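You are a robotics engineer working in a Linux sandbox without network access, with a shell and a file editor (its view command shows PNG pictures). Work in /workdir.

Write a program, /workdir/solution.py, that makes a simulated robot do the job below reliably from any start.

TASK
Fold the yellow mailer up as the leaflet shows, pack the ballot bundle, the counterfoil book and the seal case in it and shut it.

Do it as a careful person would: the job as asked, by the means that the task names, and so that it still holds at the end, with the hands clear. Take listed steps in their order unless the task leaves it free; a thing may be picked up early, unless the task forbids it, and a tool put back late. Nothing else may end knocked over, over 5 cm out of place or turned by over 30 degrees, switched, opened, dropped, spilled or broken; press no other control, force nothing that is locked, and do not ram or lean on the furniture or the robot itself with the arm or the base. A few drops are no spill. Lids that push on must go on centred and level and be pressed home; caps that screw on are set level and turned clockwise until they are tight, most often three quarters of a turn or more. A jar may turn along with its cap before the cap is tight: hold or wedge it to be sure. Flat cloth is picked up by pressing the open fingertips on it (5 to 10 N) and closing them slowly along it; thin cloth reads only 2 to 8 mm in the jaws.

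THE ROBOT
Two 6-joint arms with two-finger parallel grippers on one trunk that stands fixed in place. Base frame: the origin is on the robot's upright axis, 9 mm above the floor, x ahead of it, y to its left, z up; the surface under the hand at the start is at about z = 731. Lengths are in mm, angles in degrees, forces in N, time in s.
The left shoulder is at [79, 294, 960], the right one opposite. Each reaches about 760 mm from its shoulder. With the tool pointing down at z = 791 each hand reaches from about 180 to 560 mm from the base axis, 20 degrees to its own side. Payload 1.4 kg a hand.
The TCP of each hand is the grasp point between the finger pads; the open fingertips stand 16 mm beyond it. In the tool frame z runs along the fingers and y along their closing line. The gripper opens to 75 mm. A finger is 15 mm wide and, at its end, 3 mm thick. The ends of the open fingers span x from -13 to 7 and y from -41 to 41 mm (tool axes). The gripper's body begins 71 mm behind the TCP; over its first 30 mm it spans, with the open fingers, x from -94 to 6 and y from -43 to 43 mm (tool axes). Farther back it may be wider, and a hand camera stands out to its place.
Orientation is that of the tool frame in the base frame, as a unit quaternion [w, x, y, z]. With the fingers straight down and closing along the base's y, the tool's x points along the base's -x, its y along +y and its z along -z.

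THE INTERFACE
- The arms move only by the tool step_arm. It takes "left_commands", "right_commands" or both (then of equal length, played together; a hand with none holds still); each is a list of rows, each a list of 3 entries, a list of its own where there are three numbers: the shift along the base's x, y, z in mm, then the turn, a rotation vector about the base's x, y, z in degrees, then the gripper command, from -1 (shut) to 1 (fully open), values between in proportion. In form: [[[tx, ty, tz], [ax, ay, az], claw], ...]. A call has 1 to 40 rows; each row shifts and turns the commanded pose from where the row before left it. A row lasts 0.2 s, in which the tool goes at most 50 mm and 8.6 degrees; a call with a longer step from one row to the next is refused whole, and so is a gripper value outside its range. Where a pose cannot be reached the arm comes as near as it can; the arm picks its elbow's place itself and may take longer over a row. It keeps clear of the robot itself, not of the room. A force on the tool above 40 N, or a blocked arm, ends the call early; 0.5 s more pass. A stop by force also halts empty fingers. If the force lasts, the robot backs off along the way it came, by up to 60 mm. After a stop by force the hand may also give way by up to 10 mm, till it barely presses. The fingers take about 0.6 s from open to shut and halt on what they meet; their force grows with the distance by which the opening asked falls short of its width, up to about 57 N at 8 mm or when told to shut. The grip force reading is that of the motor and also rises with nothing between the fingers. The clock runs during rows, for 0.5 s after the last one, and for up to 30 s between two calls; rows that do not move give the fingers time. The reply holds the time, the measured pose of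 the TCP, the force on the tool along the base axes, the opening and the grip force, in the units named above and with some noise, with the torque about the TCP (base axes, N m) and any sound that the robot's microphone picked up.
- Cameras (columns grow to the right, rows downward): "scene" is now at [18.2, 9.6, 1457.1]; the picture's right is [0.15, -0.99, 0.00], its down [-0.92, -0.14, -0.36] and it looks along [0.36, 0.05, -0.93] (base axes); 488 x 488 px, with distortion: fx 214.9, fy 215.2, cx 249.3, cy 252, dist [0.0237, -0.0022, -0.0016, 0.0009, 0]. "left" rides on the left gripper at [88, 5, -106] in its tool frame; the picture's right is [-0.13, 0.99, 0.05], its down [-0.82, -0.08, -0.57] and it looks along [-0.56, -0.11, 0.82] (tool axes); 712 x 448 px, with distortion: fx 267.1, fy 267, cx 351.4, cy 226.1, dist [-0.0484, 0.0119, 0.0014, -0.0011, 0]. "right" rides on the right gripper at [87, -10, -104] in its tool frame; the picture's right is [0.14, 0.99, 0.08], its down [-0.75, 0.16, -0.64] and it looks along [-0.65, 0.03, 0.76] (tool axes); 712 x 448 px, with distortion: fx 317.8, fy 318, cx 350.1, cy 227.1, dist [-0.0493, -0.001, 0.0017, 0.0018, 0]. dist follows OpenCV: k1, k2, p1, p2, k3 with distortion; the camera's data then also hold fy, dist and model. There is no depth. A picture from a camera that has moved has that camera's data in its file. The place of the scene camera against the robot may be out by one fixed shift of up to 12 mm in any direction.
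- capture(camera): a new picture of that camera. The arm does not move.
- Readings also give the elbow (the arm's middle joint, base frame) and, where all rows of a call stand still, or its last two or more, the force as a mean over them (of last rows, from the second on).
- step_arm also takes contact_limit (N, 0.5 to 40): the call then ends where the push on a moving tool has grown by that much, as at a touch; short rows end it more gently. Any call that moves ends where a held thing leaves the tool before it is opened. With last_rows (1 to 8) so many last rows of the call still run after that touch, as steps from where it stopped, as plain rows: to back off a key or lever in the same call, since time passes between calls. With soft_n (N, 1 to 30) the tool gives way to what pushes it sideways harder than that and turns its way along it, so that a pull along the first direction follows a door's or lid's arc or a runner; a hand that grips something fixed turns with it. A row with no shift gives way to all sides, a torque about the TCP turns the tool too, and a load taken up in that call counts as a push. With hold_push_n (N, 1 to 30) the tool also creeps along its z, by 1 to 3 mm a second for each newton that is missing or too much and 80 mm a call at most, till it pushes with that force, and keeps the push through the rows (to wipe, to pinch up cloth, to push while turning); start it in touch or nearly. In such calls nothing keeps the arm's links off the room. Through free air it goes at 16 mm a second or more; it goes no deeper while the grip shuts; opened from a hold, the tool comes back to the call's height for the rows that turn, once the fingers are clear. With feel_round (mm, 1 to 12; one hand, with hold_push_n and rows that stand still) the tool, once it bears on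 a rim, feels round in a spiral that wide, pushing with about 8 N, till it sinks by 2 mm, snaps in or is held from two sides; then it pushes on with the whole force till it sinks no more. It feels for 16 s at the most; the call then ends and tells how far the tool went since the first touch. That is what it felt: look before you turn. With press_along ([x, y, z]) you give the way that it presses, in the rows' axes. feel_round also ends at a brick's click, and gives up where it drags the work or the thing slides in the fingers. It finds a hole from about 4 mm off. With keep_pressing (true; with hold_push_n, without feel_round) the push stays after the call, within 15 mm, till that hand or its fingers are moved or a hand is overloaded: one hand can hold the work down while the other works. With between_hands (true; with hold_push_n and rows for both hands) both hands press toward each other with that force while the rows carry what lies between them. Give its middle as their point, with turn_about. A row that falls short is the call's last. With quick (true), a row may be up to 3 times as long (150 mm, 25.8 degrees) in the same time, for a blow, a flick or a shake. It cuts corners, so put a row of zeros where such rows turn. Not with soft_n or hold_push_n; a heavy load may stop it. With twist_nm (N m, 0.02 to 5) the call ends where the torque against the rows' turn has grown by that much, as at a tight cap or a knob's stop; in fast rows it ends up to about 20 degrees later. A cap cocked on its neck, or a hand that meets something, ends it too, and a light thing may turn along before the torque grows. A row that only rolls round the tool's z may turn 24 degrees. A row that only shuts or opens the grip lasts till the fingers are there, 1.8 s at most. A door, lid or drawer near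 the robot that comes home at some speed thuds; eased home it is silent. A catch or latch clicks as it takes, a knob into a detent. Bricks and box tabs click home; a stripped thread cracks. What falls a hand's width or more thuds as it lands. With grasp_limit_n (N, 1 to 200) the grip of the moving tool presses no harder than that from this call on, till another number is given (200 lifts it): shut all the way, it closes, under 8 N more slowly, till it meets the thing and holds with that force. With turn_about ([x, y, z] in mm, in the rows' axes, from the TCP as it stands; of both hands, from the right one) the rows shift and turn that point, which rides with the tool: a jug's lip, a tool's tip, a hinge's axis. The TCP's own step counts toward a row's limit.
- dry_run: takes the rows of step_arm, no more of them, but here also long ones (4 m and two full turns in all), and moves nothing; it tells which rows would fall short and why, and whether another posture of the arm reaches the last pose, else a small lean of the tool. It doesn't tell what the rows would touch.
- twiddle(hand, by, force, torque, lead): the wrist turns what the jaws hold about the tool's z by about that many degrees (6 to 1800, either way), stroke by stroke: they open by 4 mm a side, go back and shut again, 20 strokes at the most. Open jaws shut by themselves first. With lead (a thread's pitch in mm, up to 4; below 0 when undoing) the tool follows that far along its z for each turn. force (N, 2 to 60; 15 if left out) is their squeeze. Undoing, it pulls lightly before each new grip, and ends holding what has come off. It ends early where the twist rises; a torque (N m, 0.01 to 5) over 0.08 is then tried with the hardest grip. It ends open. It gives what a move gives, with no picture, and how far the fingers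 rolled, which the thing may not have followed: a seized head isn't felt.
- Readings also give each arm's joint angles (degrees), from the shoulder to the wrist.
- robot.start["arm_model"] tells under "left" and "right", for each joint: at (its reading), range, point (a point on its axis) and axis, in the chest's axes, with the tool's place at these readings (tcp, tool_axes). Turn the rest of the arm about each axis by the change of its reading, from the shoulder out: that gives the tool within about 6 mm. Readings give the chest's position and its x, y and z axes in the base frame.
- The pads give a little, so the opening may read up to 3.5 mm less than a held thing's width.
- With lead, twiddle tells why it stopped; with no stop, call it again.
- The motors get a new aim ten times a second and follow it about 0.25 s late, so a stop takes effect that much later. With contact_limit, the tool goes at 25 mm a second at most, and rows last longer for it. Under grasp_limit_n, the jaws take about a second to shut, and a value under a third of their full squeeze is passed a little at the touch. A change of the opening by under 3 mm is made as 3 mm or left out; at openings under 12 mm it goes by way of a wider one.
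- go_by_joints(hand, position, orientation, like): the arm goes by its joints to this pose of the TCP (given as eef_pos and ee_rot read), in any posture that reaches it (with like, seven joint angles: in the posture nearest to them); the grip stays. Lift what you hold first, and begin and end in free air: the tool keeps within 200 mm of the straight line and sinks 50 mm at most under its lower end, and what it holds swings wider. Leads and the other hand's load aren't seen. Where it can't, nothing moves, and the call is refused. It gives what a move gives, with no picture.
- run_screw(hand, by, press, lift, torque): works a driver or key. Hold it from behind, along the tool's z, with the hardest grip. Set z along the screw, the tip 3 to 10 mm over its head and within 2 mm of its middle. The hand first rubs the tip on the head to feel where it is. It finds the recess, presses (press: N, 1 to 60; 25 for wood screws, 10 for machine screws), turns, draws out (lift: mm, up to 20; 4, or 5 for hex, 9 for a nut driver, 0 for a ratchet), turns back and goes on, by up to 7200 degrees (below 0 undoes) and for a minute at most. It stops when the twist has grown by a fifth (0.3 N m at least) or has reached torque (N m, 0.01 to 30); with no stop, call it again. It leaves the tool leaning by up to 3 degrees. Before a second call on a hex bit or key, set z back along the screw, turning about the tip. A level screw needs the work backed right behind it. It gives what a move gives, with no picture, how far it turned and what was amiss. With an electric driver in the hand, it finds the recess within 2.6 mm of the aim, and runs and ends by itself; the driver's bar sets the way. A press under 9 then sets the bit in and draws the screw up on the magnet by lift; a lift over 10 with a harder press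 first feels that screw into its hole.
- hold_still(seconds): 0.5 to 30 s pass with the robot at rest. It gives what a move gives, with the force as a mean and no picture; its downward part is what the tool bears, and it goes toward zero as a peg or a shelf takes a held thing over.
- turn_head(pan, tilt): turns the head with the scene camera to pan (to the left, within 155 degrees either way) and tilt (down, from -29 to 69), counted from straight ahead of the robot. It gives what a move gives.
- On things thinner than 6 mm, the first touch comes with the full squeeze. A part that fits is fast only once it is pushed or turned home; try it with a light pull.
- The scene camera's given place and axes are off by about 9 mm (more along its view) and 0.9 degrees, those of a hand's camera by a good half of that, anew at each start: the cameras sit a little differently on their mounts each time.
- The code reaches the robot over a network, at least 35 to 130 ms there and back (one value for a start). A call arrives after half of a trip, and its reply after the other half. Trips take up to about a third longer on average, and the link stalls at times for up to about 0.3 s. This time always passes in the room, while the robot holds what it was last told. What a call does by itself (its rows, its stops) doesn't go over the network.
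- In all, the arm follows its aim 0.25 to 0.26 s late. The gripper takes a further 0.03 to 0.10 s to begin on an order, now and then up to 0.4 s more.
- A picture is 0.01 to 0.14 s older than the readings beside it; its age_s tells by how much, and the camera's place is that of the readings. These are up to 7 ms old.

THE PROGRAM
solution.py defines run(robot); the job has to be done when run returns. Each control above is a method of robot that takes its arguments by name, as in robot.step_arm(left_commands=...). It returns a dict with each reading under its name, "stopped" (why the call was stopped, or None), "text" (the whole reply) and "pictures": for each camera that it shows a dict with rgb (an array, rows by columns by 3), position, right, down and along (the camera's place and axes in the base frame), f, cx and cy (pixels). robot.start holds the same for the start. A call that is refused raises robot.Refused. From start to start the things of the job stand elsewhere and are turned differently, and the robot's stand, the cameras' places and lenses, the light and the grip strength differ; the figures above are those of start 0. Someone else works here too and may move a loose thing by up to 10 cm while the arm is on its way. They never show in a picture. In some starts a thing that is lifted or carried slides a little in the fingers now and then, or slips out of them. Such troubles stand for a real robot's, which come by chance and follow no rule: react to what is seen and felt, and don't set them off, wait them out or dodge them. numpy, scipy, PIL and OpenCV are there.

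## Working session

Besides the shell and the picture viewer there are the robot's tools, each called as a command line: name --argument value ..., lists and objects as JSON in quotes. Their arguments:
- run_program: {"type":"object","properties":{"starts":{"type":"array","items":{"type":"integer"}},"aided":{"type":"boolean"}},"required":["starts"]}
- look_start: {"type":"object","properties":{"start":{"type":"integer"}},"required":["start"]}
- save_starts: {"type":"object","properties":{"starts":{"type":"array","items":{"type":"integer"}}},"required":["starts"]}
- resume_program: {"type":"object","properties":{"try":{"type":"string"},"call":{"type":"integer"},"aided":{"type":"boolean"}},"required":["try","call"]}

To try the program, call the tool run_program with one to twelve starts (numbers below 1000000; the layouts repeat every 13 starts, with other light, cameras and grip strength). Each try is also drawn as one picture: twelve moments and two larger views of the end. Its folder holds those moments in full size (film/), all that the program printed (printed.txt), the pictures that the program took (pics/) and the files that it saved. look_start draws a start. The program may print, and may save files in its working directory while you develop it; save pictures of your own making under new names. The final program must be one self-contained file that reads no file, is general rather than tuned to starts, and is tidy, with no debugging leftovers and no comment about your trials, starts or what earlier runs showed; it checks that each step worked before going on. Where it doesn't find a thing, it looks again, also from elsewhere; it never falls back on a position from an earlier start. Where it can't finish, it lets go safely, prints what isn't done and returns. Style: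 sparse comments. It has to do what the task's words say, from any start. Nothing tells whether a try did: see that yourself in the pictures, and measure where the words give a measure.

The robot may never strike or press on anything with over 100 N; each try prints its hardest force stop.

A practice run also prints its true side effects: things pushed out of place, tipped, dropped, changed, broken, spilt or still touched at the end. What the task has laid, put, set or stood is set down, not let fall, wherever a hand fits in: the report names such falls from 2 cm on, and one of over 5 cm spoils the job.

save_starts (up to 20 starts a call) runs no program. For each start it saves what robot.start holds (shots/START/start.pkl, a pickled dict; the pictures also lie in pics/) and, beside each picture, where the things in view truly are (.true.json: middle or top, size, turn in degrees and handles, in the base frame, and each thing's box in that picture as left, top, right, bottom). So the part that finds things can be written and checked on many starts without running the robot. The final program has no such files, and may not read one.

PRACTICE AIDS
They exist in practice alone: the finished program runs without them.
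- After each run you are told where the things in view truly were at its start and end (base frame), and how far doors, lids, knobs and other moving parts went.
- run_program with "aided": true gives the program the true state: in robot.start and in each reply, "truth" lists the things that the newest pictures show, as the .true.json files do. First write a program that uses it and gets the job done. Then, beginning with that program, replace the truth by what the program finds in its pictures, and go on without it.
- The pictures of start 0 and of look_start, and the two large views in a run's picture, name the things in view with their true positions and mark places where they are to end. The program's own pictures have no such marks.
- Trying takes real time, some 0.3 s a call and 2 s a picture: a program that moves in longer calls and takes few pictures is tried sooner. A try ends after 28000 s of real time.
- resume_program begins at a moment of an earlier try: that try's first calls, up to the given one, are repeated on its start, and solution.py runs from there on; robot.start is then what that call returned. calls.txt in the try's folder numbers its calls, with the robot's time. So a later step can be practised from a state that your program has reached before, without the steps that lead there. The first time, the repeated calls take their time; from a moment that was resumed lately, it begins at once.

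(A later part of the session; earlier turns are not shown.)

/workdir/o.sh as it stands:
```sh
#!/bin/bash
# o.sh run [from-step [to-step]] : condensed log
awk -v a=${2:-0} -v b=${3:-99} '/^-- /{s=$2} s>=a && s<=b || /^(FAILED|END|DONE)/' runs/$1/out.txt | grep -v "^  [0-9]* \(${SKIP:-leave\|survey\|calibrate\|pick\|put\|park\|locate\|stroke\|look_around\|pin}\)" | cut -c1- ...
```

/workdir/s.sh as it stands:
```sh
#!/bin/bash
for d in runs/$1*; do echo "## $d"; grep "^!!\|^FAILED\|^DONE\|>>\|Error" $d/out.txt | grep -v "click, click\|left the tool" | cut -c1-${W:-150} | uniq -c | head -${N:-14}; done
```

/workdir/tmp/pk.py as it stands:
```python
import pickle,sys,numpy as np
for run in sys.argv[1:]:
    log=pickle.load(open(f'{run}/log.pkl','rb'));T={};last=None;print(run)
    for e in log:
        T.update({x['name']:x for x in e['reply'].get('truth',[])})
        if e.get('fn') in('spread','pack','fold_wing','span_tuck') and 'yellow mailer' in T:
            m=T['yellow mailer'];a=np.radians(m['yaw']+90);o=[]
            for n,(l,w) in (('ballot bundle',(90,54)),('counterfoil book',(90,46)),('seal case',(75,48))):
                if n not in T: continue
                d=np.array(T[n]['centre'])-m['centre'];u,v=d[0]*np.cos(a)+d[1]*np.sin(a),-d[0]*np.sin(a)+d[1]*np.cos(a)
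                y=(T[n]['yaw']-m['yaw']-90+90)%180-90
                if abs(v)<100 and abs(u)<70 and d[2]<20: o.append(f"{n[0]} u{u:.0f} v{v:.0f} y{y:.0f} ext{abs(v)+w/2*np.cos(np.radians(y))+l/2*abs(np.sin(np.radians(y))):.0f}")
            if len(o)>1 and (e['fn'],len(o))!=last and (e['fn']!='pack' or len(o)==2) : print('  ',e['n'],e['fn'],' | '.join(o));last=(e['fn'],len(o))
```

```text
truly, parts that move: yellow mailer right front ear turns from 90 (shut) to 0 (open) degrees: -0 at the start, -72.6 to 172 on the way, 89.6 at the end; yellow mailer right back ear turns from 90 (shut) to 0 (open) degrees: 0 at the start, -29.2 to 163.7 on the way, 89.6 at the end; yellow mailer right inner wall turns from 90 (shut) to 0 (open) degrees: 0 at the start, 0 to 111.5 on the way, 89.9 at the end; yellow mailer right wall top turns from 90 (shut) to 0 (open) degrees: 0 at the start, -0.3 to 95.9 on the way, 89.5 at the end; yellow mailer right outer wall turns from 90 (shut) to 0 (open) degrees: -0 at the start, -0 to 90.4 on the way, 89.6 at the end; yellow mailer right lid wing turns from 90 (shut) to 0 (open) degrees: 0 at the start, 0 to 169.9 on the way, 93.3 at the end; yellow mailer front wall turns from 90 (shut) to 0 (open) degrees: 0 at the start, 0 to 159.8 on the way, 89.3 at the end; yellow mailer back wall turns from 90 (shut) to 0 (open) degrees: -0 at the start, -0.8 to 149.3 on the way, 91 at the end

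start 104: the program ran to its end; ended at 867 s after 430 calls; force stops 0; side effects: none; picture: runs/098_start104/film.png
truly, at the start (base frame, mm): yellow mailer middle [376.0, -18.0, 750.0], turned -98.0 degrees; ballot bundle middle [529.0, 333.0, 756.0], turned 98.0 degrees; yellow mailer inside top [380.0, -18.0, 751.0], turned -98.0 degrees; counterfoil book middle [549.0, -268.0, 756.0], turned 46.0 degrees; seal case middle [283.0, 393.0, 756.0], turned 85.0 degrees; yellow mailer left front ear middle [294.0, 130.0, 750.0], turned to -0.0 degrees (shut 90.0, open 0.0); yellow mailer left wall top middle [401.0, 166.0, 750.0], turned to 0.0 degrees (shut 90.0, open 0.0); yellow mailer left outer wall middle [396.0, 126.0, 750.0], turned to 0.0 degrees (shut 90.0, open 0.0); yellow mailer left inner wall middle [406.0, 205.0, 750.0], turned to 0.0 degrees (shut 90.0, open 0.0); yellow mailer right inner wall middle [347.0, -240.0, 750.0], turned to 0.0 degrees (shut 90.0, open 0.0); yellow mailer front wall middle [275.0, -4.0, 750.0], turned to 0.0 degrees (shut 90.0, open 0.0); yellow mailer right wall top middle [352.0, -201.0, 750.0], turned to 0.0 degrees (shut 90.0, open 0.0); yellow mailer left back ear middle [495.0, 103.0, 750.0], turned to 0.0 degrees (shut 90.0, open 0.0); yellow mailer right outer wall middle [357.0, -161.0, 750.0], turned to -0.0 degrees (shut 90.0, open 0.0); yellow mailer right front ear middle [258.0, -138.0, 750.0], turned to -0.0 degrees (shut 90.0, open 0.0); yellow mailer right back ear middle [459.0, -165.0, 750.0], turned to -0.0 degrees (shut 90.0, open 0.0)
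truly, at the end (base frame, mm): yellow mailer middle [417.0, -2.0, 750.0], turned -86.0 degrees; yellow mailer left wall top middle [410.0, 103.0, 823.0], turned to 83.7 degrees (shut 90.0, open 0.0); yellow mailer right wall top middle [425.0, -107.0, 823.0], turned to 89.1 degrees (shut 90.0, open 0.0); yellow mailer right front ear middle [388.0, -110.0, 785.0], turned to 89.6 degrees (shut 90.0, open 0.0); yellow mailer left front ear middle [374.0, 100.0, 785.0], turned to 89.6 degrees (shut 90.0, open 0.0); yellow mailer left outer wall middle [410.0, 106.0, 786.0], turned to 89.7 degrees (shut 90.0, open 0.0); yellow mailer right outer wall middle [425.0, -111.0, 786.0], turned to 89.6 degrees (shut 90.0, open 0.0); yellow mailer left inner wall middle [410.0, 99.0, 787.0], turned to 95.7 degrees (shut 90.0, open 0.0); yellow mailer right inner wall middle [425.0, -103.0, 787.0], turned to 90.4 degrees (shut 90.0, open 0.0); yellow mailer right lid wing middle [425.0, -98.0, 793.0], turned to 92.8 degrees (shut 90.0, open 0.0); yellow mailer front wall middle [351.0, -7.0, 786.0], turned to 89.3 degrees (shut 90.0, open 0.0); yellow mailer tuck flap middle [354.0, -7.0, 785.0], turned to 88.7 degrees (shut 90.0, open 0.0); yellow mailer lid middle [418.0, -2.0, 820.0], turned to 91.0 degrees (shut 90.0, open 0.0); leaflet middle [750.0, -361.0, 881.0], turned -90.0 degrees
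truly, parts that move: yellow mailer left front ear turns from 90 (shut) to 0 (open) degrees: -0 at the start, -73.6 to 172 on the way, 89.6 at the end; yellow mailer left wall top turns from 90 (shut) to 0 (open) degrees: 0 at the start, -0.1 to 85.5 on the way, 83.7 at the end; yellow mailer left outer wall turns from 90 (shut) to 0 (open) degrees: 0 at the start, 0 to 90.4 on the way, 89.7 at the end; yellow mailer left inner wall turns from 90 (shut) to 0 (open) degrees: 0 at the start, 0 to 111.7 on the way, 95.7 at the end; yellow mailer right inner wall turns from 90 (shut) to 0 (open) degrees: 0 at the start, 0 to 110.6 on the way, 90.4 at the end; yellow mailer front wall turns from 90 (shut) to 0 (open) degrees: 0 at the start, 0 to 160.1 on the way, 89.3 at the end; yellow mailer right wall top turns from 90 (shut) to 0 (open) degrees: 0 at the start, -0.3 to 96.3 on the way, 89.1 at the end; yellow mailer left back ear turns from 90 (shut) to 0 (open) degrees: 0 at the start, -29.4 to 154 on the way, 89.6 at the end

start 105: the program ran to its end; ended at 960 s after 500 calls; force stops 0; side effects: none; picture: runs/098_start105/film.png
truly, at the start (base frame, mm): yellow mailer middle [393.0, -127.0, 745.0], turned -87.0 degrees; ballot bundle middle [598.0, 215.0, 752.0], turned 31.0 degrees; yellow mailer inside top [397.0, -127.0, 747.0], turned -87.0 degrees; counterfoil book middle [619.0, 84.0, 752.0], turned -165.0 degrees; seal case middle [498.0, -422.0, 752.0], turned -43.0 degrees; yellow mailer right front ear middle [298.0, -267.0, 745.0], turned to -0.0 degrees (shut 90.0, open 0.0); yellow mailer right outer wall middle [400.0, -272.0, 745.0], turned to -0.0 degrees (shut 90.0, open 0.0); yellow mailer front wall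 middle [290.0, -132.0, 745.0], turned to 0.0 degrees (shut 90.0, open 0.0); yellow mailer right wall top middle [402.0, -312.0, 745.0], turned to 0.0 degrees (shut 90.0, open 0.0); yellow mailer right inner wall middle [404.0, -351.0, 745.0], turned to 0.0 degrees (shut 90.0, open 0.0); yellow mailer right back ear middle [501.0, -257.0, 745.0], turned to 0.0 degrees (shut 90.0, open 0.0); yellow mailer back wall middle [496.0, -122.0, 745.0], turned to -0.0 degrees (shut 90.0, open 0.0); yellow mailer left front ear middle [285.0, 3.0, 745.0], turned to -0.0 degrees (shut 90.0, open 0.0); yellow mailer left outer wall middle [386.0, 18.0, 745.0], turned to 0.0 degrees (shut 90.0, open 0.0); yellow mailer right lid wing middle [604.0, -242.0, 745.0], turned to 0.0 degrees (shut 90.0, open 0.0); yellow mailer left back ear middle [488.0, 13.0, 745.0], turned to 0.0 degrees (shut 90.0, open 0.0)
truly, at the end (base frame, mm): yellow mailer middle [413.0, 0.0, 745.0], turned -86.0 degrees; yellow mailer left wall top middle [406.0, 105.0, 819.0], turned to 83.9 degrees (shut 90.0, open 0.0); yellow mailer right wall top middle [420.0, -105.0, 819.0], turned to 88.9 degrees (shut 90.0, open 0.0); yellow mailer right front ear middle [383.0, -107.0, 781.0], turned to 89.6 degrees (shut 90.0, open 0.0); yellow mailer left front ear middle [369.0, 103.0, 781.0], turned to 89.6 degrees (shut 90.0, open 0.0); yellow mailer left outer wall middle [406.0, 109.0, 782.0], turned to 89.7 degrees (shut 90.0, open 0.0); yellow mailer left inner wall middle [406.0, 102.0, 783.0], turned to 95.5 degrees (shut 90.0, open 0.0); yellow mailer right outer wall middle [420.0, -108.0, 782.0], turned to 89.6 degrees (shut 90.0, open 0.0); yellow mailer left lid wing middle [407.0, 96.0, 789.0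], turned to 93.5 degrees (shut 90.0, open 0.0); yellow mailer right inner wall middle [420.0, -101.0, 783.0], turned to 90.5 degrees (shut 90.0, open 0.0); yellow mailer right lid wing middle [420.0, -95.0, 789.0], turned to 92.2 degrees (shut 90.0, open 0.0); yellow mailer lid middle [413.0, 0.0, 816.0], turned to 91.0 degrees (shut 90.0, open 0.0); yellow mailer front wall middle [346.0, -4.0, 782.0], turned to 89.3 degrees (shut 90.0, open 0.0); yellow mailer tuck flap middle [349.0, -4.0, 781.0], turned to 88.7 degrees (shut 90.0, open 0.0); yellow mailer back wall middle [479.0, 5.0, 782.0], turned to 91.0 degrees (shut 90.0, open 0.0)
truly, parts that move: yellow mailer right front ear turns from 90 (shut) to 0 (open) degrees: -0 at the start, -70.1 to 171.9 on the way, 89.6 at the end; yellow mailer right outer wall turns from 90 (shut) to 0 (open) degrees: -0 at the start, -0.6 to 90.3 on the way, 89.6 at the end; yellow mailer front wall turns from 90 (shut) to 0 (open) degrees: 0 at the start, 0 to 159 on the way, 89.3 at the end; yellow mailer right wall top turns from 90 (shut) to 0 (open) degrees: 0 at the start, -0.3 to 96.1 on the way, 88.9 at the end; yellow mailer right inner wall turns from 90 (shut) to 0 (open) degrees: 0 at the start, 0 to 109.5 on the way, 90.5 at the end; yellow mailer right back ear turns from 90 (shut) to 0 (open) degrees: 0 at the start, -28.4 to 164.6 on the way, 89.6 at the end; yellow mailer back wall turns from 90 (shut) to 0 (open) degrees: -0 at the start, -0.8 to 149.1 on the way, 91 at the end; yellow mailer left front ear turns from 90 (shut) to 0 (open) degrees: -0 at the start, -70.1 to 172 on the way, 89.6 at the end

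start 106: the program ran to its end; ended at 913 s after 474 calls; force stops 0; side effects: none; picture: runs/098_start106/film.png
truly, at the start (base frame, mm): yellow mailer middle [405.0, 147.0, 734.0], turned -83.0 degrees; ballot bundle middle [606.0, 421.0, 741.0], turned 79.0 degrees; yellow mailer inside top [409.0, 148.0, 736.0], turned -83.0 degrees; counterfoil book middle [472.0, -287.0, 741.0], turned -18.0 degrees; seal case middle [417.0, 557.0, 741.0], turned -45.0 degrees; yellow mailer left front ear middle [288.0, 270.0, 734.0], turned to -0.0 degrees (shut 90.0, open 0.0); yellow mailer right front ear middle [319.0, 2.0, 734.0], turned to -0.0 degrees (shut 90.0, open 0.0); yellow mailer left outer wall middle [388.0, 291.0, 734.0], turned to 0.0 degrees (shut 90.0, open 0.0); yellow mailer left wall top middle [384.0, 331.0, 734.0], turned to 0.0 degrees (shut 90.0, open 0.0); yellow mailer front wall middle [303.0, 136.0, 734.0], turned to 0.0 degrees (shut 90.0, open 0.0); yellow mailer left inner wall middle [379.0, 370.0, 734.0], turned to 0.0 degrees (shut 90.0, open 0.0); yellow mailer right outer wall middle [422.0, 3.0, 734.0], turned to -0.0 degrees (shut 90.0, open 0.0); yellow mailer right wall top middle [426.0, -36.0, 734.0], turned to 0.0 degrees (shut 90.0, open 0.0); yellow mailer right inner wall middle [431.0, -75.0, 734.0], turned to 0.0 degrees (shut 90.0, open 0.0); yellow mailer left back ear middle [490.0, 293.0, 734.0], turned to 0.0 degrees (shut 90.0, open 0.0); yellow mailer back wall middle [507.0, 159.0, 734.0], turned to -0.0 degrees (shut 90.0, open 0.0)
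truly, at the end (base frame, mm): yellow mailer middle [405.0, -3.0, 734.0], turned -85.0 degrees; yellow mailer left wall top middle [396.0, 101.0, 808.0], turned to 87.6 degrees (shut 90.0, open 0.0); yellow mailer right wall top middle [413.0, -108.0, 807.0], turned to 90.6 degrees (shut 90.0, open 0.0); yellow mailer right front ear middle [377.0, -111.0, 770.0], turned to 89.6 degrees (shut 90.0, open 0.0); yellow mailer left front ear middle [359.0, 98.0, 770.0], turned to 89.6 degrees (shut 90.0, open 0.0); yellow mailer left outer wall middle [396.0, 105.0, 771.0], turned to 89.6 degrees (shut 90.0, open 0.0); yellow mailer right outer wall middle [414.0, -112.0, 771.0], turned to 89.6 degrees (shut 90.0, open 0.0); yellow mailer left inner wall middle [396.0, 98.0, 772.0], turned to 91.8 degrees (shut 90.0, open 0.0); yellow mailer right inner wall middle [413.0, -105.0, 771.0], turned to 88.8 degrees (shut 90.0, open 0.0); yellow mailer left lid wing middle [397.0, 92.0, 778.0], turned to 92.6 degrees (shut 90.0, open 0.0); yellow mailer right lid wing middle [413.0, -99.0, 778.0], turned to 92.9 degrees (shut 90.0, open 0.0); yellow mailer front wall middle [338.0, -9.0, 771.0], turned to 89.3 degrees (shut 90.0, open 0.0); yellow mailer tuck flap middle [341.0, -9.0, 770.0], turned to 88.7 degrees (shut 90.0, open 0.0); yellow mailer lid middle [405.0, -3.0, 805.0], turned to 91.0 degrees (shut 90.0, open 0.0); yellow mailer back wall middle [470.0, 2.0, 771.0], turned to 91.0 degrees (shut 90.0, open 0.0)
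truly, parts that move: yellow mailer left front ear turns from 90 (shut) to 0 (open) degrees: -0 at the start, -72.9 to 171.9 on the way, 89.6 at the end; yellow mailer right front ear turns from 90 (shut) to 0 (open) degrees: -0 at the start, -72.9 to 172 on the way, 89.6 at the end; yellow mailer left outer wall turns from 90 (shut) to 0 (open) degrees: 0 at the start, 0 to 90.4 on the way, 89.6 at the end; yellow mailer left wall top turns from 90 (shut) to 0 (open) degrees: 0 at the start, -0.1 to 89.4 on the way, 87.6 at the end; yellow mailer front wall turns from 90 (shut) to 0 (open) degrees: 0 at the start, 0 to 159.9 on the way, 89.3 at the end; yellow mailer left inner wall turns from 90 (shut) to 0 (open) degrees: 0 at the start, 0 to 111.7 on the way, 91.8 at the end; yellow mailer right outer wall turns from 90 (shut) to 0 (open) degrees: -0 at the start, -0 to 90.3 on the way, 89.6 at the end; yellow mailer right wall top turns from 90 (shut) to 0 (open) degrees: 0 at the start, -0.3 to 93.5 on the way, 90.6 at the end

start 107: the program ran to its end; ended at 885 s after 445 calls; force stops 0; side effects: none; picture: runs/098_start107/film.png
truly, at the start (base frame, mm): yellow mailer middle [409.0, -86.0, 751.0], turned -80.0 degrees; ballot bundle middle [350.0, 406.0, 757.0], turned 54.0 degrees; yellow mailer inside top [413.0, -85.0, 752.0], turned -80.0 degrees; counterfoil book middle [287.0, -505.0, 757.0], turned 94.0 degrees; seal case middle [588.0, 281.0, 757.0], turned 7.0 degrees; yellow mailer front wall middle [308.0, -103.0, 751.0], turned to 0.0 degrees (shut 90.0, open 0.0); yellow mailer right front ear middle [332.0, -236.0, 751.0], turned to -0.0 degrees (shut 90.0, open 0.0); yellow mailer left front ear middle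 [286.0, 30.0, 751.0], turned to -0.0 degrees (shut 90.0, open 0.0); yellow mailer right outer wall middle [433.0, -229.0, 751.0], turned to -0.0 degrees (shut 90.0, open 0.0); yellow mailer left inner wall middle [371.0, 135.0, 751.0], turned to 0.0 degrees (shut 90.0, open 0.0); yellow mailer left wall top middle [377.0, 96.0, 751.0], turned to 0.0 degrees (shut 90.0, open 0.0); yellow mailer right wall top middle [440.0, -268.0, 751.0], turned to 0.0 degrees (shut 90.0, open 0.0); yellow mailer left outer wall middle [384.0, 57.0, 751.0], turned to 0.0 degrees (shut 90.0, open 0.0); yellow mailer back wall middle [511.0, -68.0, 751.0], turned to -0.0 degrees (shut 90.0, open 0.0); yellow mailer right inner wall middle [447.0, -307.0, 751.0], turned to 0.0 degrees (shut 90.0, open 0.0); yellow mailer right back ear middle [532.0, -202.0, 751.0], turned to 0.0 degrees (shut 90.0, open 0.0)
truly, at the end (base frame, mm): yellow mailer middle [407.0, 2.0, 751.0], turned -84.0 degrees; yellow mailer left wall top middle [396.0, 107.0, 824.0], turned to 89.0 degrees (shut 90.0, open 0.0); yellow mailer right wall top middle [418.0, -103.0, 824.0], turned to 90.5 degrees (shut 90.0, open 0.0); yellow mailer right front ear middle [381.0, -106.0, 786.0], turned to 89.6 degrees (shut 90.0, open 0.0); yellow mailer left front ear middle [359.0, 103.0, 786.0], turned to 89.6 degrees (shut 90.0, open 0.0); yellow mailer left outer wall middle [395.0, 110.0, 787.0], turned to 89.6 degrees (shut 90.0, open 0.0); yellow mailer right outer wall middle [418.0, -106.0, 787.0], turned to 89.6 degrees (shut 90.0, open 0.0); yellow mailer left inner wall middle [396.0, 103.0, 788.0], turned to 90.4 degrees (shut 90.0, open 0.0); yellow mailer left lid wing middle [397.0, 97.0, 794.0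], turned to 93.1 degrees (shut 90.0, open 0.0); yellow mailer right inner wall middle [417.0, -99.0, 788.0], turned to 88.9 degrees (shut 90.0, open 0.0); yellow mailer right lid wing middle [417.0, -93.0, 794.0], turned to 92.6 degrees (shut 90.0, open 0.0); yellow mailer front wall middle [340.0, -5.0, 787.0], turned to 89.3 degrees (shut 90.0, open 0.0); yellow mailer tuck flap middle [343.0, -5.0, 786.0], turned to 88.7 degrees (shut 90.0, open 0.0); yellow mailer lid middle [407.0, 2.0, 821.0], turned to 91.0 degrees (shut 90.0, open 0.0); yellow mailer back wall middle [472.0, 9.0, 787.0], turned to 91.0 degrees (shut 90.0, open 0.0); leaflet middle [760.0, -412.0, 882.0], turned -97.0 degrees
truly, parts that move: yellow mailer front wall turns from 90 (shut) to 0 (open) degrees: 0 at the start, 0 to 159.7 on the way, 89.3 at the end; yellow mailer right front ear turns from 90 (shut) to 0 (open) degrees: -0 at the start, -72.1 to 172 on the way, 89.6 at the end; yellow mailer left front ear turns from 90 (shut) to 0 (open) degrees: -0 at the start, -72.1 to 171.9 on the way, 89.6 at the end; yellow mailer right outer wall turns from 90 (shut) to 0 (open) degrees: -0 at the start, -0.1 to 90.4 on the way, 89.6 at the end; yellow mailer left inner wall turns from 90 (shut) to 0 (open) degrees: 0 at the start, 0 to 111 on the way, 90.4 at the end; yellow mailer left wall top turns from 90 (shut) to 0 (open) degrees: 0 at the start, -0.1 to 91.1 on the way, 89 at the end; yellow mailer right wall top turns from 90 (shut) to 0 (open) degrees: 0 at the start, -0.3 to 95 on the way, 90.5 at the end; yellow mailer left outer wall turns from 90 (shut) to 0 (open) degrees: 0 at the start, -0.1 to 90.4 on the way, 89.6 at the end

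start 108: the program ran to its end; ended at 984 s after 499 calls; force stops 0; side effects: none; picture: runs/098_start108/film.png
truly, at the start (base frame, mm): yellow mailer middle [328.0, 6.0, 736.0], turned -83.0 degrees; ballot bundle middle [310.0, 371.0, 742.0], turned 10.0 degrees; yellow mailer inside top [332.0, 6.0, 737.0], turned -83.0 degrees; counterfoil book middle [461.0, -370.0, 742.0], turned 94.0 degrees; seal case middle [419.0, 287.0, 742.0], turned 99.0 degrees; yellow mailer right outer wall middle [345.0, -138.0, 736.0], turned to -0.0 degrees (shut 90.0, open 0.0); yellow mailer right wall top middle [350.0, -178.0, 736.0], turned to 0.0 degrees (shut 90.0, open 0.0); yellow mailer right front ear middle [243.0, -140.0, 736.0], turned to -0.0 degrees (shut 90.0, open 0.0); yellow mailer right inner wall middle [355.0, -217.0, 736.0], turned to 0.0 degrees (shut 90.0, open 0.0); yellow mailer right back ear middle [445.0, -116.0, 736.0], turned to 0.0 degrees (shut 90.0, open 0.0); yellow mailer front wall middle [226.0, -6.0, 736.0], turned to 0.0 degrees (shut 90.0, open 0.0); yellow mailer back wall middle [431.0, 18.0, 736.0], turned to -0.0 degrees (shut 90.0, open 0.0); yellow mailer left outer wall middle [311.0, 150.0, 736.0], turned to 0.0 degrees (shut 90.0, open 0.0); yellow mailer left wall top middle [306.0, 190.0, 736.0], turned to 0.0 degrees (shut 90.0, open 0.0); yellow mailer left inner wall middle [302.0, 229.0, 736.0], turned to 0.0 degrees (shut 90.0, open 0.0); yellow mailer left front ear middle [211.0, 128.0, 736.0], turned to -0.0 degrees (shut 90.0, open 0.0)
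truly, at the end (base frame, mm): yellow mailer middle [407.0, -2.0, 736.0], turned -85.0 degrees; yellow mailer left wall top middle [398.0, 102.0, 809.0], turned to 89.8 degrees (shut 90.0, open 0.0); yellow mailer right wall top middle [416.0, -107.0, 809.0], turned to 89.0 degrees (shut 90.0, open 0.0); yellow mailer right front ear middle [380.0, -110.0, 771.0], turned to 89.6 degrees (shut 90.0, open 0.0); yellow mailer left front ear middle [361.0, 99.0, 771.0], turned to 89.6 degrees (shut 90.0, open 0.0); yellow mailer left outer wall middle [398.0, 106.0, 773.0], turned to 89.6 degrees (shut 90.0, open 0.0); yellow mailer right outer wall middle [417.0, -111.0, 773.0], turned to 89.6 degrees (shut 90.0, open 0.0); yellow mailer right inner wall middle [416.0, -103.0, 773.0], turned to 90.5 degrees (shut 90.0, open 0.0); yellow mailer left inner wall middle [398.0, 99.0, 773.0], turned to 89.6 degrees (shut 90.0, open 0.0); yellow mailer right lid wing middle [416.0, -98.0, 779.0], turned to 92.9 degrees (shut 90.0, open 0.0); yellow mailer left lid wing middle [399.0, 93.0, 779.0], turned to 93.3 degrees (shut 90.0, open 0.0); yellow mailer front wall middle [340.0, -8.0, 772.0], turned to 89.3 degrees (shut 90.0, open 0.0); yellow mailer tuck flap middle [343.0, -8.0, 771.0], turned to 88.7 degrees (shut 90.0, open 0.0); yellow mailer lid middle [407.0, -2.0, 807.0], turned to 91.0 degrees (shut 90.0, open 0.0); yellow mailer back wall middle [473.0, 3.0, 773.0], turned to 91.0 degrees (shut 90.0, open 0.0); leaflet middle [761.0, -292.0, 867.0], turned -83.0 degrees
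truly, parts that move: yellow mailer right outer wall turns from 90 (shut) to 0 (open) degrees: -0 at the start, -0 to 90.3 on the way, 89.6 at the end; yellow mailer right wall top turns from 90 (shut) to 0 (open) degrees: 0 at the start, -0.3 to 96.1 on the way, 89 at the end; yellow mailer right front ear turns from 90 (shut) to 0 (open) degrees: -0 at the start, -72.8 to 172 on the way, 89.6 at the end; yellow mailer right inner wall turns from 90 (shut) to 0 (open) degrees: 0 at the start, 0 to 109.8 on the way, 90.5 at the end; yellow mailer right back ear turns from 90 (shut) to 0 (open) degrees: 0 at the start, -30.9 to 168.9 on the way, 89.6 at the end; yellow mailer front wall turns from 90 (shut) to 0 (open) degrees: 0 at the start, 0 to 159.9 on the way, 89.3 at the end; yellow mailer back wall turns from 90 (shut) to 0 (open) degrees: -0 at the start, -0.9 to 149.8 on the way, 91 at the end; yellow mailer left outer wall turns from 90 (shut) to 0 (open) degrees: 0 at the start, 0 to 90.4 on the way, 89.6 at the end

start 109: the program ran to its end; ended at 918 s after 465 calls; force stops 0; side effects: none; picture: runs/098_start109/film.png
truly, at the start (base frame, mm): yellow mailer middle [403.0, -46.0, 740.0], turned -87.0 degrees; ballot bundle middle [501.0, 243.0, 746.0], turned -57.0 degrees; yellow mailer inside top [407.0, -45.0, 741.0], turned -87.0 degrees; counterfoil book middle [681.0, 256.0, 746.0], turned 109.0 degrees; seal case middle [340.0, -484.0, 746.0], turned 71.0 degrees; yellow mailer right front ear middle [308.0, -186.0, 740.0], turned to -0.0 degrees (shut 90.0, open 0.0); yellow mailer right outer wall middle [410.0, -190.0, 740.0], turned to 0.0 degrees (shut 90.0, open 0.0); yellow mailer front wall middle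 [300.0, -51.0, 740.0], turned to 0.0 degrees (shut 90.0, open 0.0); yellow mailer right wall top middle [412.0, -230.0, 740.0], turned to 0.0 degrees (shut 90.0, open 0.0); yellow mailer right inner wall middle [414.0, -270.0, 740.0], turned to 0.0 degrees (shut 90.0, open 0.0); yellow mailer right back ear middle [511.0, -175.0, 740.0], turned to 0.0 degrees (shut 90.0, open 0.0); yellow mailer back wall middle [506.0, -40.0, 740.0], turned to -0.0 degrees (shut 90.0, open 0.0); yellow mailer left front ear middle [295.0, 84.0, 740.0], turned to -0.0 degrees (shut 90.0, open 0.0); yellow mailer left outer wall middle [396.0, 99.0, 740.0], turned to 0.0 degrees (shut 90.0, open 0.0); yellow mailer left inner wall middle [392.0, 178.0, 740.0], turned to 0.0 degrees (shut 90.0, open 0.0); yellow mailer right lid wing middle [614.0, -160.0, 740.0], turned to 0.0 degrees (shut 90.0, open 0.0)
truly, at the end (base frame, mm): yellow mailer middle [414.0, 4.0, 740.0], turned -86.0 degrees; yellow mailer left wall top middle [408.0, 109.0, 813.0], turned to 82.8 degrees (shut 90.0, open 0.0); yellow mailer right wall top middle [421.0, -101.0, 813.0], turned to 89.4 degrees (shut 90.0, open 0.0); yellow mailer right front ear middle [384.0, -103.0, 775.0], turned to 89.6 degrees (shut 90.0, open 0.0); yellow mailer left front ear middle [371.0, 107.0, 775.0], turned to 89.6 degrees (shut 90.0, open 0.0); yellow mailer left outer wall middle [408.0, 112.0, 777.0], turned to 89.7 degrees (shut 90.0, open 0.0); yellow mailer right outer wall middle [421.0, -104.0, 777.0], turned to 89.6 degrees (shut 90.0, open 0.0); yellow mailer left inner wall middle [408.0, 105.0, 778.0], turned to 96.6 degrees (shut 90.0, open 0.0); yellow mailer right inner wall middle [421.0, -97.0, 777.0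], turned to 90.0 degrees (shut 90.0, open 0.0); yellow mailer right lid wing middle [421.0, -91.0, 783.0], turned to 92.7 degrees (shut 90.0, open 0.0); yellow mailer lid middle [415.0, 4.0, 811.0], turned to 91.0 degrees (shut 90.0, open 0.0); yellow mailer front wall middle [347.0, 0.0, 776.0], turned to 89.3 degrees (shut 90.0, open 0.0); yellow mailer tuck flap middle [350.0, 0.0, 775.0], turned to 88.7 degrees (shut 90.0, open 0.0); leaflet middle [694.0, -433.0, 871.0], turned -100.0 degrees
truly, parts that move: yellow mailer right front ear turns from 90 (shut) to 0 (open) degrees: -0 at the start, -72.5 to 172 on the way, 89.6 at the end; yellow mailer right outer wall turns from 90 (shut) to 0 (open) degrees: 0 at the start, 0 to 90.3 on the way, 89.6 at the end; yellow mailer front wall turns from 90 (shut) to 0 (open) degrees: 0 at the start, 0 to 159.8 on the way, 89.3 at the end; yellow mailer right wall top turns from 90 (shut) to 0 (open) degrees: 0 at the start, -0.3 to 94.3 on the way, 89.4 at the end; yellow mailer right inner wall turns from 90 (shut) to 0 (open) degrees: 0 at the start, 0 to 106.8 on the way, 90 at the end; yellow mailer right back ear turns from 90 (shut) to 0 (open) degrees: 0 at the start, -28.7 to 167.4 on the way, 89.6 at the end; yellow mailer back wall turns from 90 (shut) to 0 (open) degrees: -0 at the start, -1 to 149.3 on the way, 91 at the end; yellow mailer left front ear turns from 90 (shut) to 0 (open) degrees: -0 at the start, -72.5 to 172 on the way, 89.6 at the end

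start 110: the program ran to its end; ended at 1057 s after 545 calls; force stops 0; side effects: none; picture: runs/098_start110/film.png
truly, at the start (base frame, mm): yellow mailer middle [305.0, -95.0, 734.0], turned -77.0 degrees; ballot bundle middle [440.0, 167.0, 741.0], turned -73.0 degrees; yellow mailer inside top [309.0, -94.0, 736.0], turned -77.0 degrees; counterfoil book middle [233.0, 263.0, 741.0], turned -50.0 degrees; seal case middle [394.0, -409.0, 741.0], turned -104.0 degrees; yellow mailer right outer wall middle [337.0, -236.0, 734.0], turned to -0.0 degrees (shut 90.0, open 0.0); yellow mailer right wall top middle [346.0, -275.0, 734.0], turned to 0.0 degrees (shut 90.0, open 0.0); yellow mailer left wall top middle [264.0, 85.0, 734.0], turned to 0.0 degrees (shut 90.0, open 0.0); yellow mailer left back ear middle [374.0, 59.0, 734.0], turned to 0.0 degrees (shut 90.0, open 0.0); yellow mailer left outer wall middle [273.0, 47.0, 734.0], turned to 0.0 degrees (shut 90.0, open 0.0); yellow mailer left inner wall middle [256.0, 124.0, 734.0], turned to 0.0 degrees (shut 90.0, open 0.0); yellow mailer right inner wall middle [354.0, -313.0, 734.0], turned to 0.0 degrees (shut 90.0, open 0.0); yellow mailer right front ear middle [236.0, -249.0, 734.0], turned to -0.0 degrees (shut 90.0, open 0.0); yellow mailer right back ear middle [434.0, -204.0, 734.0], turned to 0.0 degrees (shut 90.0, open 0.0); yellow mailer left lid wing middle [478.0, 72.0, 734.0], turned to 0.0 degrees (shut 90.0, open 0.0); yellow mailer front wall middle [205.0, -117.0, 734.0], turned to 0.0 degrees (shut 90.0, open 0.0)
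truly, at the end (base frame, mm): yellow mailer middle [409.0, 3.0, 734.0], turned -85.0 degrees; yellow mailer left wall top middle [400.0, 108.0, 807.0], turned to 89.1 degrees (shut 90.0, open 0.0); yellow mailer right wall top middle [418.0, -102.0, 807.0], turned to 88.4 degrees (shut 90.0, open 0.0); yellow mailer right front ear middle [381.0, -105.0, 770.0], turned to 89.6 degrees (shut 90.0, open 0.0); yellow mailer left front ear middle [363.0, 105.0, 770.0], turned to 89.6 degrees (shut 90.0, open 0.0); yellow mailer left outer wall middle [400.0, 111.0, 771.0], turned to 89.6 degrees (shut 90.0, open 0.0); yellow mailer right outer wall middle [418.0, -105.0, 771.0], turned to 89.6 degrees (shut 90.0, open 0.0); yellow mailer left inner wall middle [400.0, 104.0, 771.0], turned to 90.4 degrees (shut 90.0, open 0.0); yellow mailer left lid wing middle [401.0, 98.0, 777.0], turned to 93.1 degrees (shut 90.0, open 0.0); yellow mailer right inner wall middle [417.0, -98.0, 771.0], turned to 91.0 degrees (shut 90.0, open 0.0); yellow mailer right lid wing middle [417.0, -91.0, 777.0], turned to 94.1 degrees (shut 90.0, open 0.0); yellow mailer lid middle [409.0, 3.0, 805.0], turned to 91.0 degrees (shut 90.0, open 0.0); yellow mailer front wall middle [342.0, -2.0, 770.0], turned to 89.3 degrees (shut 90.0, open 0.0); yellow mailer tuck flap middle [345.0, -2.0, 769.0], turned to 88.7 degrees (shut 90.0, open 0.0); yellow mailer back wall middle [475.0, 9.0, 771.0], turned to 91.0 degrees (shut 90.0, open 0.0); leaflet middle [701.0, -457.0, 865.0], turned -92.0 degrees
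truly, parts that move: yellow mailer right outer wall turns from 90 (shut) to 0 (open) degrees: -0 at the start, -0.1 to 90.3 on the way, 89.6 at the end; yellow mailer right wall top turns from 90 (shut) to 0 (open) degrees: 0 at the start, -0.3 to 95.4 on the way, 88.4 at the end; yellow mailer left wall top turns from 90 (shut) to 0 (open) degrees: 0 at the start, -0.1 to 91.2 on the way, 89.1 at the end; yellow mailer left back ear turns from 90 (shut) to 0 (open) degrees: 0 at the start, -31 to 157.7 on the way, 90 at the end; yellow mailer left outer wall turns from 90 (shut) to 0 (open) degrees: 0 at the start, -0.1 to 90.4 on the way, 89.6 at the end; yellow mailer left inner wall turns from 90 (shut) to 0 (open) degrees: 0 at the start, 0 to 107.6 on the way, 90.4 at the end; yellow mailer right inner wall turns from 90 (shut) to 0 (open) degrees: 0 at the start, 0 to 109.6 on the way, 91 at the end; yellow mailer right front ear turns from 90 (shut) to 0 (open) degrees: -0 at the start, -72.3 to 172 on the way, 89.6 at the end

start 111: the program ran to its end; ended at 944 s after 464 calls; force stops 0; side effects: none; picture: runs/098_start111/film.png
truly, at the start (base frame, mm): yellow mailer middle [408.0, 133.0, 732.0], turned -112.0 degrees; ballot bundle middle [374.0, -290.0, 738.0], turned 0.0 degrees; yellow mailer inside top [411.0, 132.0, 733.0], turned -112.0 degrees; counterfoil book middle [297.0, 485.0, 738.0], turned 135.0 degrees; seal case middle [449.0, 475.0, 738.0], turned -91.0 degrees; yellow mailer right front ear middle [262.0, 47.0, 732.0], turned to -0.0 degrees (shut 90.0, open 0.0); yellow mailer right outer wall middle [353.0, -1.0, 732.0], turned to -0.0 degrees (shut 90.0, open 0.0); yellow mailer right wall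 top middle [338.0, -38.0, 732.0], turned to 0.0 degrees (shut 90.0, open 0.0); yellow mailer right inner wall middle [323.0, -74.0, 732.0], turned to 0.0 degrees (shut 90.0, open 0.0); yellow mailer front wall middle [312.0, 172.0, 732.0], turned to 0.0 degrees (shut 90.0, open 0.0); yellow mailer right back ear middle [451.0, -30.0, 732.0], turned to 0.0 degrees (shut 90.0, open 0.0); yellow mailer left front ear middle [365.0, 297.0, 732.0], turned to -0.0 degrees (shut 90.0, open 0.0); yellow mailer back wall middle [503.0, 94.0, 732.0], turned to -0.0 degrees (shut 90.0, open 0.0); yellow mailer left outer wall middle [462.0, 267.0, 732.0], turned to 0.0 degrees (shut 90.0, open 0.0); yellow mailer left wall top middle [478.0, 304.0, 732.0], turned to 0.0 degrees (shut 90.0, open 0.0); yellow mailer right lid wing middle [550.0, -60.0, 732.0], turned to 0.0 degrees (shut 90.0, open 0.0)
truly, at the end (base frame, mm): yellow mailer middle [416.0, 0.0, 732.0], turned -87.0 degrees; yellow mailer right wall top middle [422.0, -105.0, 805.0], turned to 87.8 degrees (shut 90.0, open 0.0); yellow mailer left wall top middle [410.0, 105.0, 805.0], turned to 89.4 degrees (shut 90.0, open 0.0); yellow mailer right front ear middle [386.0, -108.0, 767.0], turned to 89.6 degrees (shut 90.0, open 0.0); yellow mailer left front ear middle [373.0, 102.0, 767.0], turned to 89.6 degrees (shut 90.0, open 0.0); yellow mailer right outer wall middle [423.0, -109.0, 768.0], turned to 89.6 degrees (shut 90.0, open 0.0); yellow mailer left outer wall middle [409.0, 108.0, 768.0], turned to 89.6 degrees (shut 90.0, open 0.0); yellow mailer right inner wall middle [422.0, -102.0, 769.0], turned to 91.6 degrees (shut 90.0, open 0.0); yellow mailer right lid wing middle [422.0, -96.0, 775.0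], turned to 92.1 degrees (shut 90.0, open 0.0); yellow mailer left inner wall middle [410.0, 101.0, 769.0], turned to 90.0 degrees (shut 90.0, open 0.0); yellow mailer left lid wing middle [411.0, 95.0, 775.0], turned to 93.9 degrees (shut 90.0, open 0.0); yellow mailer lid middle [416.0, 0.0, 802.0], turned to 91.0 degrees (shut 90.0, open 0.0); yellow mailer front wall middle [349.0, -5.0, 768.0], turned to 89.3 degrees (shut 90.0, open 0.0); yellow mailer tuck flap middle [352.0, -4.0, 767.0], turned to 88.7 degrees (shut 90.0, open 0.0); yellow mailer back wall middle [482.0, 3.0, 768.0], turned to 91.0 degrees (shut 90.0, open 0.0); leaflet middle [759.0, -312.0, 863.0], turned -92.0 degrees
truly, parts that move: yellow mailer right front ear turns from 90 (shut) to 0 (open) degrees: -0 at the start, -73.9 to 172 on the way, 89.6 at the end; yellow mailer right outer wall turns from 90 (shut) to 0 (open) degrees: -0 at the start, -0 to 90.3 on the way, 89.6 at the end; yellow mailer right wall top turns from 90 (shut) to 0 (open) degrees: 0 at the start, -0.3 to 95.5 on the way, 87.8 at the end; yellow mailer right inner wall turns from 90 (shut) to 0 (open) degrees: 0 at the start, 0 to 109.4 on the way, 91.6 at the end; yellow mailer front wall turns from 90 (shut) to 0 (open) degrees: 0 at the start, 0 to 160.2 on the way, 89.3 at the end; yellow mailer right back ear turns from 90 (shut) to 0 (open) degrees: 0 at the start, -30.7 to 168 on the way, 89.6 at the end; yellow mailer left front ear turns from 90 (shut) to 0 (open) degrees: -0 at the start, -73.9 to 172 on the way, 89.6 at the end; yellow mailer back wall turns from 90 (shut) to 0 (open) degrees: -0 at the start, -0.9 to 149.8 on the way, 91 at the end

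start 112: the program ran to its end; ended at 965 s after 478 calls; force stops 0; side effects: none; picture: runs/098_start112/film.png
truly, at the start (base frame, mm): yellow mailer middle [413.0, 3.0, 739.0], turned -59.0 degrees; ballot bundle middle [379.0, -323.0, 746.0], turned -178.0 degrees; yellow mailer inside top [416.0, 5.0, 741.0], turned -59.0 degrees; counterfoil book middle [446.0, 327.0, 746.0], turned 106.0 degrees; seal case middle [653.0, 295.0, 746.0], turned 177.0 degrees; yellow mailer front wall middle [325.0, -50.0, 739.0], turned to 0.0 degrees (shut 90.0, open 0.0); yellow mailer right front ear middle [396.0, -165.0, 739.0], turned to -0.0 degrees (shut 90.0, open 0.0); yellow mailer left front ear middle [256.0, 66.0, 739.0], turned to -0.0 degrees (shut 90.0, open 0.0); yellow mailer right outer wall middle [488.0, -121.0, 739.0], turned to 0.0 degrees (shut 90.0, open 0.0); yellow mailer right wall top middle [509.0, -155.0, 739.0], turned to 0.0 degrees (shut 90.0, open 0.0); yellow mailer left outer wall middle [338.0, 127.0, 739.0], turned to 0.0 degrees (shut 90.0, open 0.0); yellow mailer back wall middle [501.0, 56.0, 739.0], turned to -0.0 degrees (shut 90.0, open 0.0); yellow mailer right inner wall middle [529.0, -189.0, 739.0], turned to 0.0 degrees (shut 90.0, open 0.0); yellow mailer left wall top middle [317.0, 161.0, 739.0], turned to 0.0 degrees (shut 90.0, open 0.0); yellow mailer right back ear middle [570.0, -60.0, 739.0], turned to 0.0 degrees (shut 90.0, open 0.0); yellow mailer left back ear middle [430.0, 171.0, 739.0], turned to 0.0 degrees (shut 90.0, open 0.0)
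truly, at the end (base frame, mm): yellow mailer middle [410.0, -5.0, 739.0], turned -86.0 degrees; yellow mailer right wall top middle [416.0, -110.0, 812.0], turned to 90.7 degrees (shut 90.0, open 0.0); yellow mailer left wall top middle [403.0, 100.0, 813.0], turned to 87.2 degrees (shut 90.0, open 0.0); yellow mailer right front ear middle [379.0, -113.0, 775.0], turned to 89.6 degrees (shut 90.0, open 0.0); yellow mailer right outer wall middle [416.0, -114.0, 776.0], turned to 89.6 degrees (shut 90.0, open 0.0); yellow mailer left front ear middle [366.0, 97.0, 775.0], turned to 89.6 degrees (shut 90.0, open 0.0); yellow mailer left outer wall middle [403.0, 103.0, 776.0], turned to 89.6 degrees (shut 90.0, open 0.0); yellow mailer right inner wall middle [416.0, -106.0, 776.0], turned to 88.7 degrees (shut 90.0, open 0.0); yellow mailer right lid wing middle [416.0, -101.0, 783.0], turned to 92.8 degrees (shut 90.0, open 0.0); yellow mailer left inner wall middle [403.0, 96.0, 777.0], turned to 92.3 degrees (shut 90.0, open 0.0); yellow mailer left lid wing middle [404.0, 90.0, 783.0], turned to 93.7 degrees (shut 90.0, open 0.0); yellow mailer lid middle [410.0, -5.0, 810.0], turned to 91.0 degrees (shut 90.0, open 0.0); yellow mailer front wall middle [343.0, -10.0, 776.0], turned to 89.3 degrees (shut 90.0, open 0.0); yellow mailer tuck flap middle [346.0, -9.0, 775.0], turned to 88.7 degrees (shut 90.0, open 0.0); yellow mailer back wall middle [475.0, -1.0, 776.0], turned to 91.0 degrees (shut 90.0, open 0.0); leaflet middle [735.0, -371.0, 871.0], turned -91.0 degrees
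truly, parts that move: yellow mailer front wall turns from 90 (shut) to 0 (open) degrees: 0 at the start, 0 to 160.3 on the way, 89.3 at the end; yellow mailer right front ear turns from 90 (shut) to 0 (open) degrees: -0 at the start, -74.3 to 171.9 on the way, 89.6 at the end; yellow mailer left front ear turns from 90 (shut) to 0 (open) degrees: -0 at the start, -74.3 to 171.9 on the way, 89.6 at the end; yellow mailer right outer wall turns from 90 (shut) to 0 (open) degrees: 0 at the start, 0 to 90.4 on the way, 89.6 at the end; yellow mailer right wall top turns from 90 (shut) to 0 (open) degrees: 0 at the start, -0.3 to 98.1 on the way, 90.7 at the end; yellow mailer left outer wall turns from 90 (shut) to 0 (open) degrees: 0 at the start, 0 to 90.4 on the way, 89.6 at the end; yellow mailer back wall turns from 90 (shut) to 0 (open) degrees: -0 at the start, -1 to 149.3 on the way, 91 at the end; yellow mailer right inner wall turns from 90 (shut) to 0 (open) degrees: 0 at the start, 0 to 108.2 on the way, 88.7 at the end
```

```bash
cd /workdir; ./s.sh 098; for d in runs/098*; do echo "$d lw tries: $(./o.sh ${d#runs/} 4 4 | grep -o 'lw=[0-9]*/' | tr '\n' ' ')"; done; python3 tmp/pk.py runs/098* | grep span_tuck
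```

```text
## runs/098_start101
      1 !! fold the front: the finger slides down the wall
      1 DONE
## runs/098_start102
      1 DONE
## runs/098_start103
      1 !! put the seal case aside: the seal case is not in the hand
      1   >> 426 ['stopped in row 5 (right hand): the force on the tool passed its limit at 40 N (the readings are from after the stop); the commanded pose is
      1 !! latch the right wall: the tabs do not click
      1 !! pack the counterfoil book: the counterfoil book is not in the hand
      1 DONE
## runs/098_start104
      1 DONE
## runs/098_start105
      1 !! put the ballot bundle aside: the ballot bundle is not in the hand
      1 DONE
## runs/098_start106
      1 !! put the ballot bundle aside: the ballot bundle has moved
      1 DONE
## runs/098_start107
      1 DONE
## runs/098_start108
      1 !! pack the ballot bundle: the ballot bundle is not in the hand
      1 DONE
## runs/098_start109
      1 DONE
## runs/098_start110
      1 !! fold the front: the finger slides down the wall
      1 !! pack the counterfoil book: the counterfoil book is not in the hand
      1 DONE
## runs/098_start111
      1 DONE
## runs/098_start112
      1 DONE
runs/098_start101 lw tries: lw=11/ 
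runs/098_start102 lw tries: lw=25/ 
runs/098_start103 lw tries: lw=11/ 
runs/098_start104 lw tries: lw=24/ 
runs/098_start105 lw tries: lw=21/ 
runs/098_start106 lw tries: lw=25/ 
runs/098_start107 lw tries: lw=23/ 
runs/098_start108 lw tries: lw=25/ 
runs/098_start109 lw tries: lw=22/ 
runs/098_start110 lw tries: lw=11/ 
runs/098_start111 lw tries: lw=10/ 
runs/098_start112 lw tries: lw=23/ 
   625 span_tuck b u8 v57 y-2 ext86 | c u7 v-58 y2 ext83 | s u10 v-3 y-1 ext28
   502 span_tuck b u3 v55 y-4 ext85 | c u14 v-56 y6 ext84 | s u5 v-4 y-1 ext29
   625 span_tuck b u7 v-55 y3 ext84 | c u4 v61 y-4 ext87 | s u9 v4 y-2 ext29
   413 span_tuck b u9 v54 y-4 ext84 | c u5 v-60 y4 ext86 | s u6 v-3 y0 ext27
   483 span_tuck b u8 v54 y-3 ext83 | c u16 v-61 y7 ext90 | s u4 v-5 y-1 ext30
   457 span_tuck b u7 v57 y-4 ext87 | c u8 v-57 y4 ext83 | s u0 v-2 y-1 ext27
   428 span_tuck b u6 v56 y-3 ext85 | c u14 v-58 y6 ext86 | s u6 v-5 y0 ext29
   482 span_tuck b u8 v54 y-3 ext83 | c u16 v-58 y6 ext86 | s u6 v-5 y1 ext30
   448 span_tuck b u8 v52 y-3 ext81 | c u15 v-61 y7 ext89 | s u8 v-7 y-1 ext32
   528 span_tuck b u8 v54 y-5 ext85 | c u9 v-60 y4 ext86 | s u4 v-6 y0 ext30
   447 span_tuck b u11 v-54 y4 ext84 | c u8 v62 y-6 ext90 | s u8 v5 y-1 ext30
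   461 span_tuck b u7 v-54 y0 ext81 | c u9 v62 y2 ext87 | s u7 v6 y0 ext30
```

```bash
cd /workdir && for r in 098_start104 098_start105 098_start109 098_start108; do echo $r; ./o.sh $r 11 11 | grep -A1 "seat\|roll_in" | grep -v "^--" | cut -c1-120 | head -16; done
```

```text
098_start104
  235 roll_in l[8 104 24]e[1 -12 9]F[-1 -2 4]g9 box[-5 -14 -6] lid=5 lfe=90 lt=70 li=110 rw=3
  >> 236 ['stopped in row 4 (left hand): the held thing left the tool; the commanded pose is now the measured one']
  239 seat l[12 105 24]e[2 -2 9]F[0 -1 0]g9 box[11 -4 0] 
  240 seat l[12 105 24]e[3 -3 8]F[0 0 1]g15 box[11 -2 -1] lt=68 li=106
  241 seat l[12 105 11]e[3 0 3]F[-1 1 3]g15 box[11 1 -1] lt=70
  243 seat l[12 105 11]e[2 1 1]F[-3 0 19]g15 box[11 1 -1] 
  244 knead l[12 105 11]e[1 2 1]F[-3 1 18]g9 box[11 0 -1] li=108
098_start105
  278 roll_in l[8 104 24]e[-5 -9 3]F[-2 0 5]g9 box[-7 -11 -5] b=91 lfe=90 lt=73 li=108 rw=4
  279 release_lid r[139 65 108]e[-1 -1 -2]F[-2 -1 2]g0 box[-4 -11 -4] rw=1
  281 seat l[12 105 24]e[-2 -2 4]F[0 1 0]g9 box[6 -3 -2] 
  282 seat l[12 105 24]e[-2 -2 4]F[1 0 0]g15 box[6 -1 -2] lt=68
  283 seat l[12 105 11]e[1 0 2]F[-2 1 4]g15 box[7 2 -2] b=88
  286 seat l[12 105 11]e[-1 -1 -1]F[-2 0 17]g15 box[7 2 -2] 
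  287 knead l[12 105 11]e[-1 1 -1]F[-3 2 16]g9 box[7 1 -2] lt=71
098_start109
  271 roll_in l[8 104 24]e[-2 -11 6]F[-1 -1 4]g11 box[-6 -13 -7] lid=5 lt=69 li=110 rw=3
  272 release_lid r[139 65 108]e[1 0 -1]F[-2 0 1]g0 box[-1 -12 -4] lid=2 lfe=90
  275 seat l[12 105 24]e[0 -4 6]F[0 -1 0]g9 box[9 -5 -1] 
  276 seat l[12 105 24]e[1 -2 5]F[1 -1 0]g15 box[10 -1 -2] li=106
  277 seat l[12 105 11]e[2 2 3]F[0 0 2]g15 box[10 3 -2] 
  279 seat l[12 105 11]e[1 3 0]F[-2 0 16]g15 box[10 3 -2] 
  280 knead l[12 105 11]e[0 4 0]F[-3 0 16]g9 box[13 3 0] lt=75
098_start108
  267 roll_in l[8 104 24]e[-1 -10 7]F[0 -1 2]g9 box[-7 -13 -6] b=91 lid=4 lt=72 li=108 rw=3
  >> 268 ['stopped in row 1 (left hand): the held thing left the tool; the commanded pose is now the measured one']
  271 seat l[12 105 24]e[2 -3 7]F[1 -1 0]g9 box[9 -6 -1] 
  272 seat l[12 105 24]e[2 -3 6]F[0 0 2]g15 box[9 -3 -1] lt=69 li=104
  273 seat l[12 105 11]e[2 -1 4]F[-2 0 4]g15 box[9 -1 -1] 
  276 seat l[12 105 11]e[0 0 1]F[-2 -1 19]g15 box[9 -1 -1] b=88
  277 knead l[12 105 11]e[0 2 1]F[-2 -1 16]g9 box[9 -1 -1] lt=72 li=108
```

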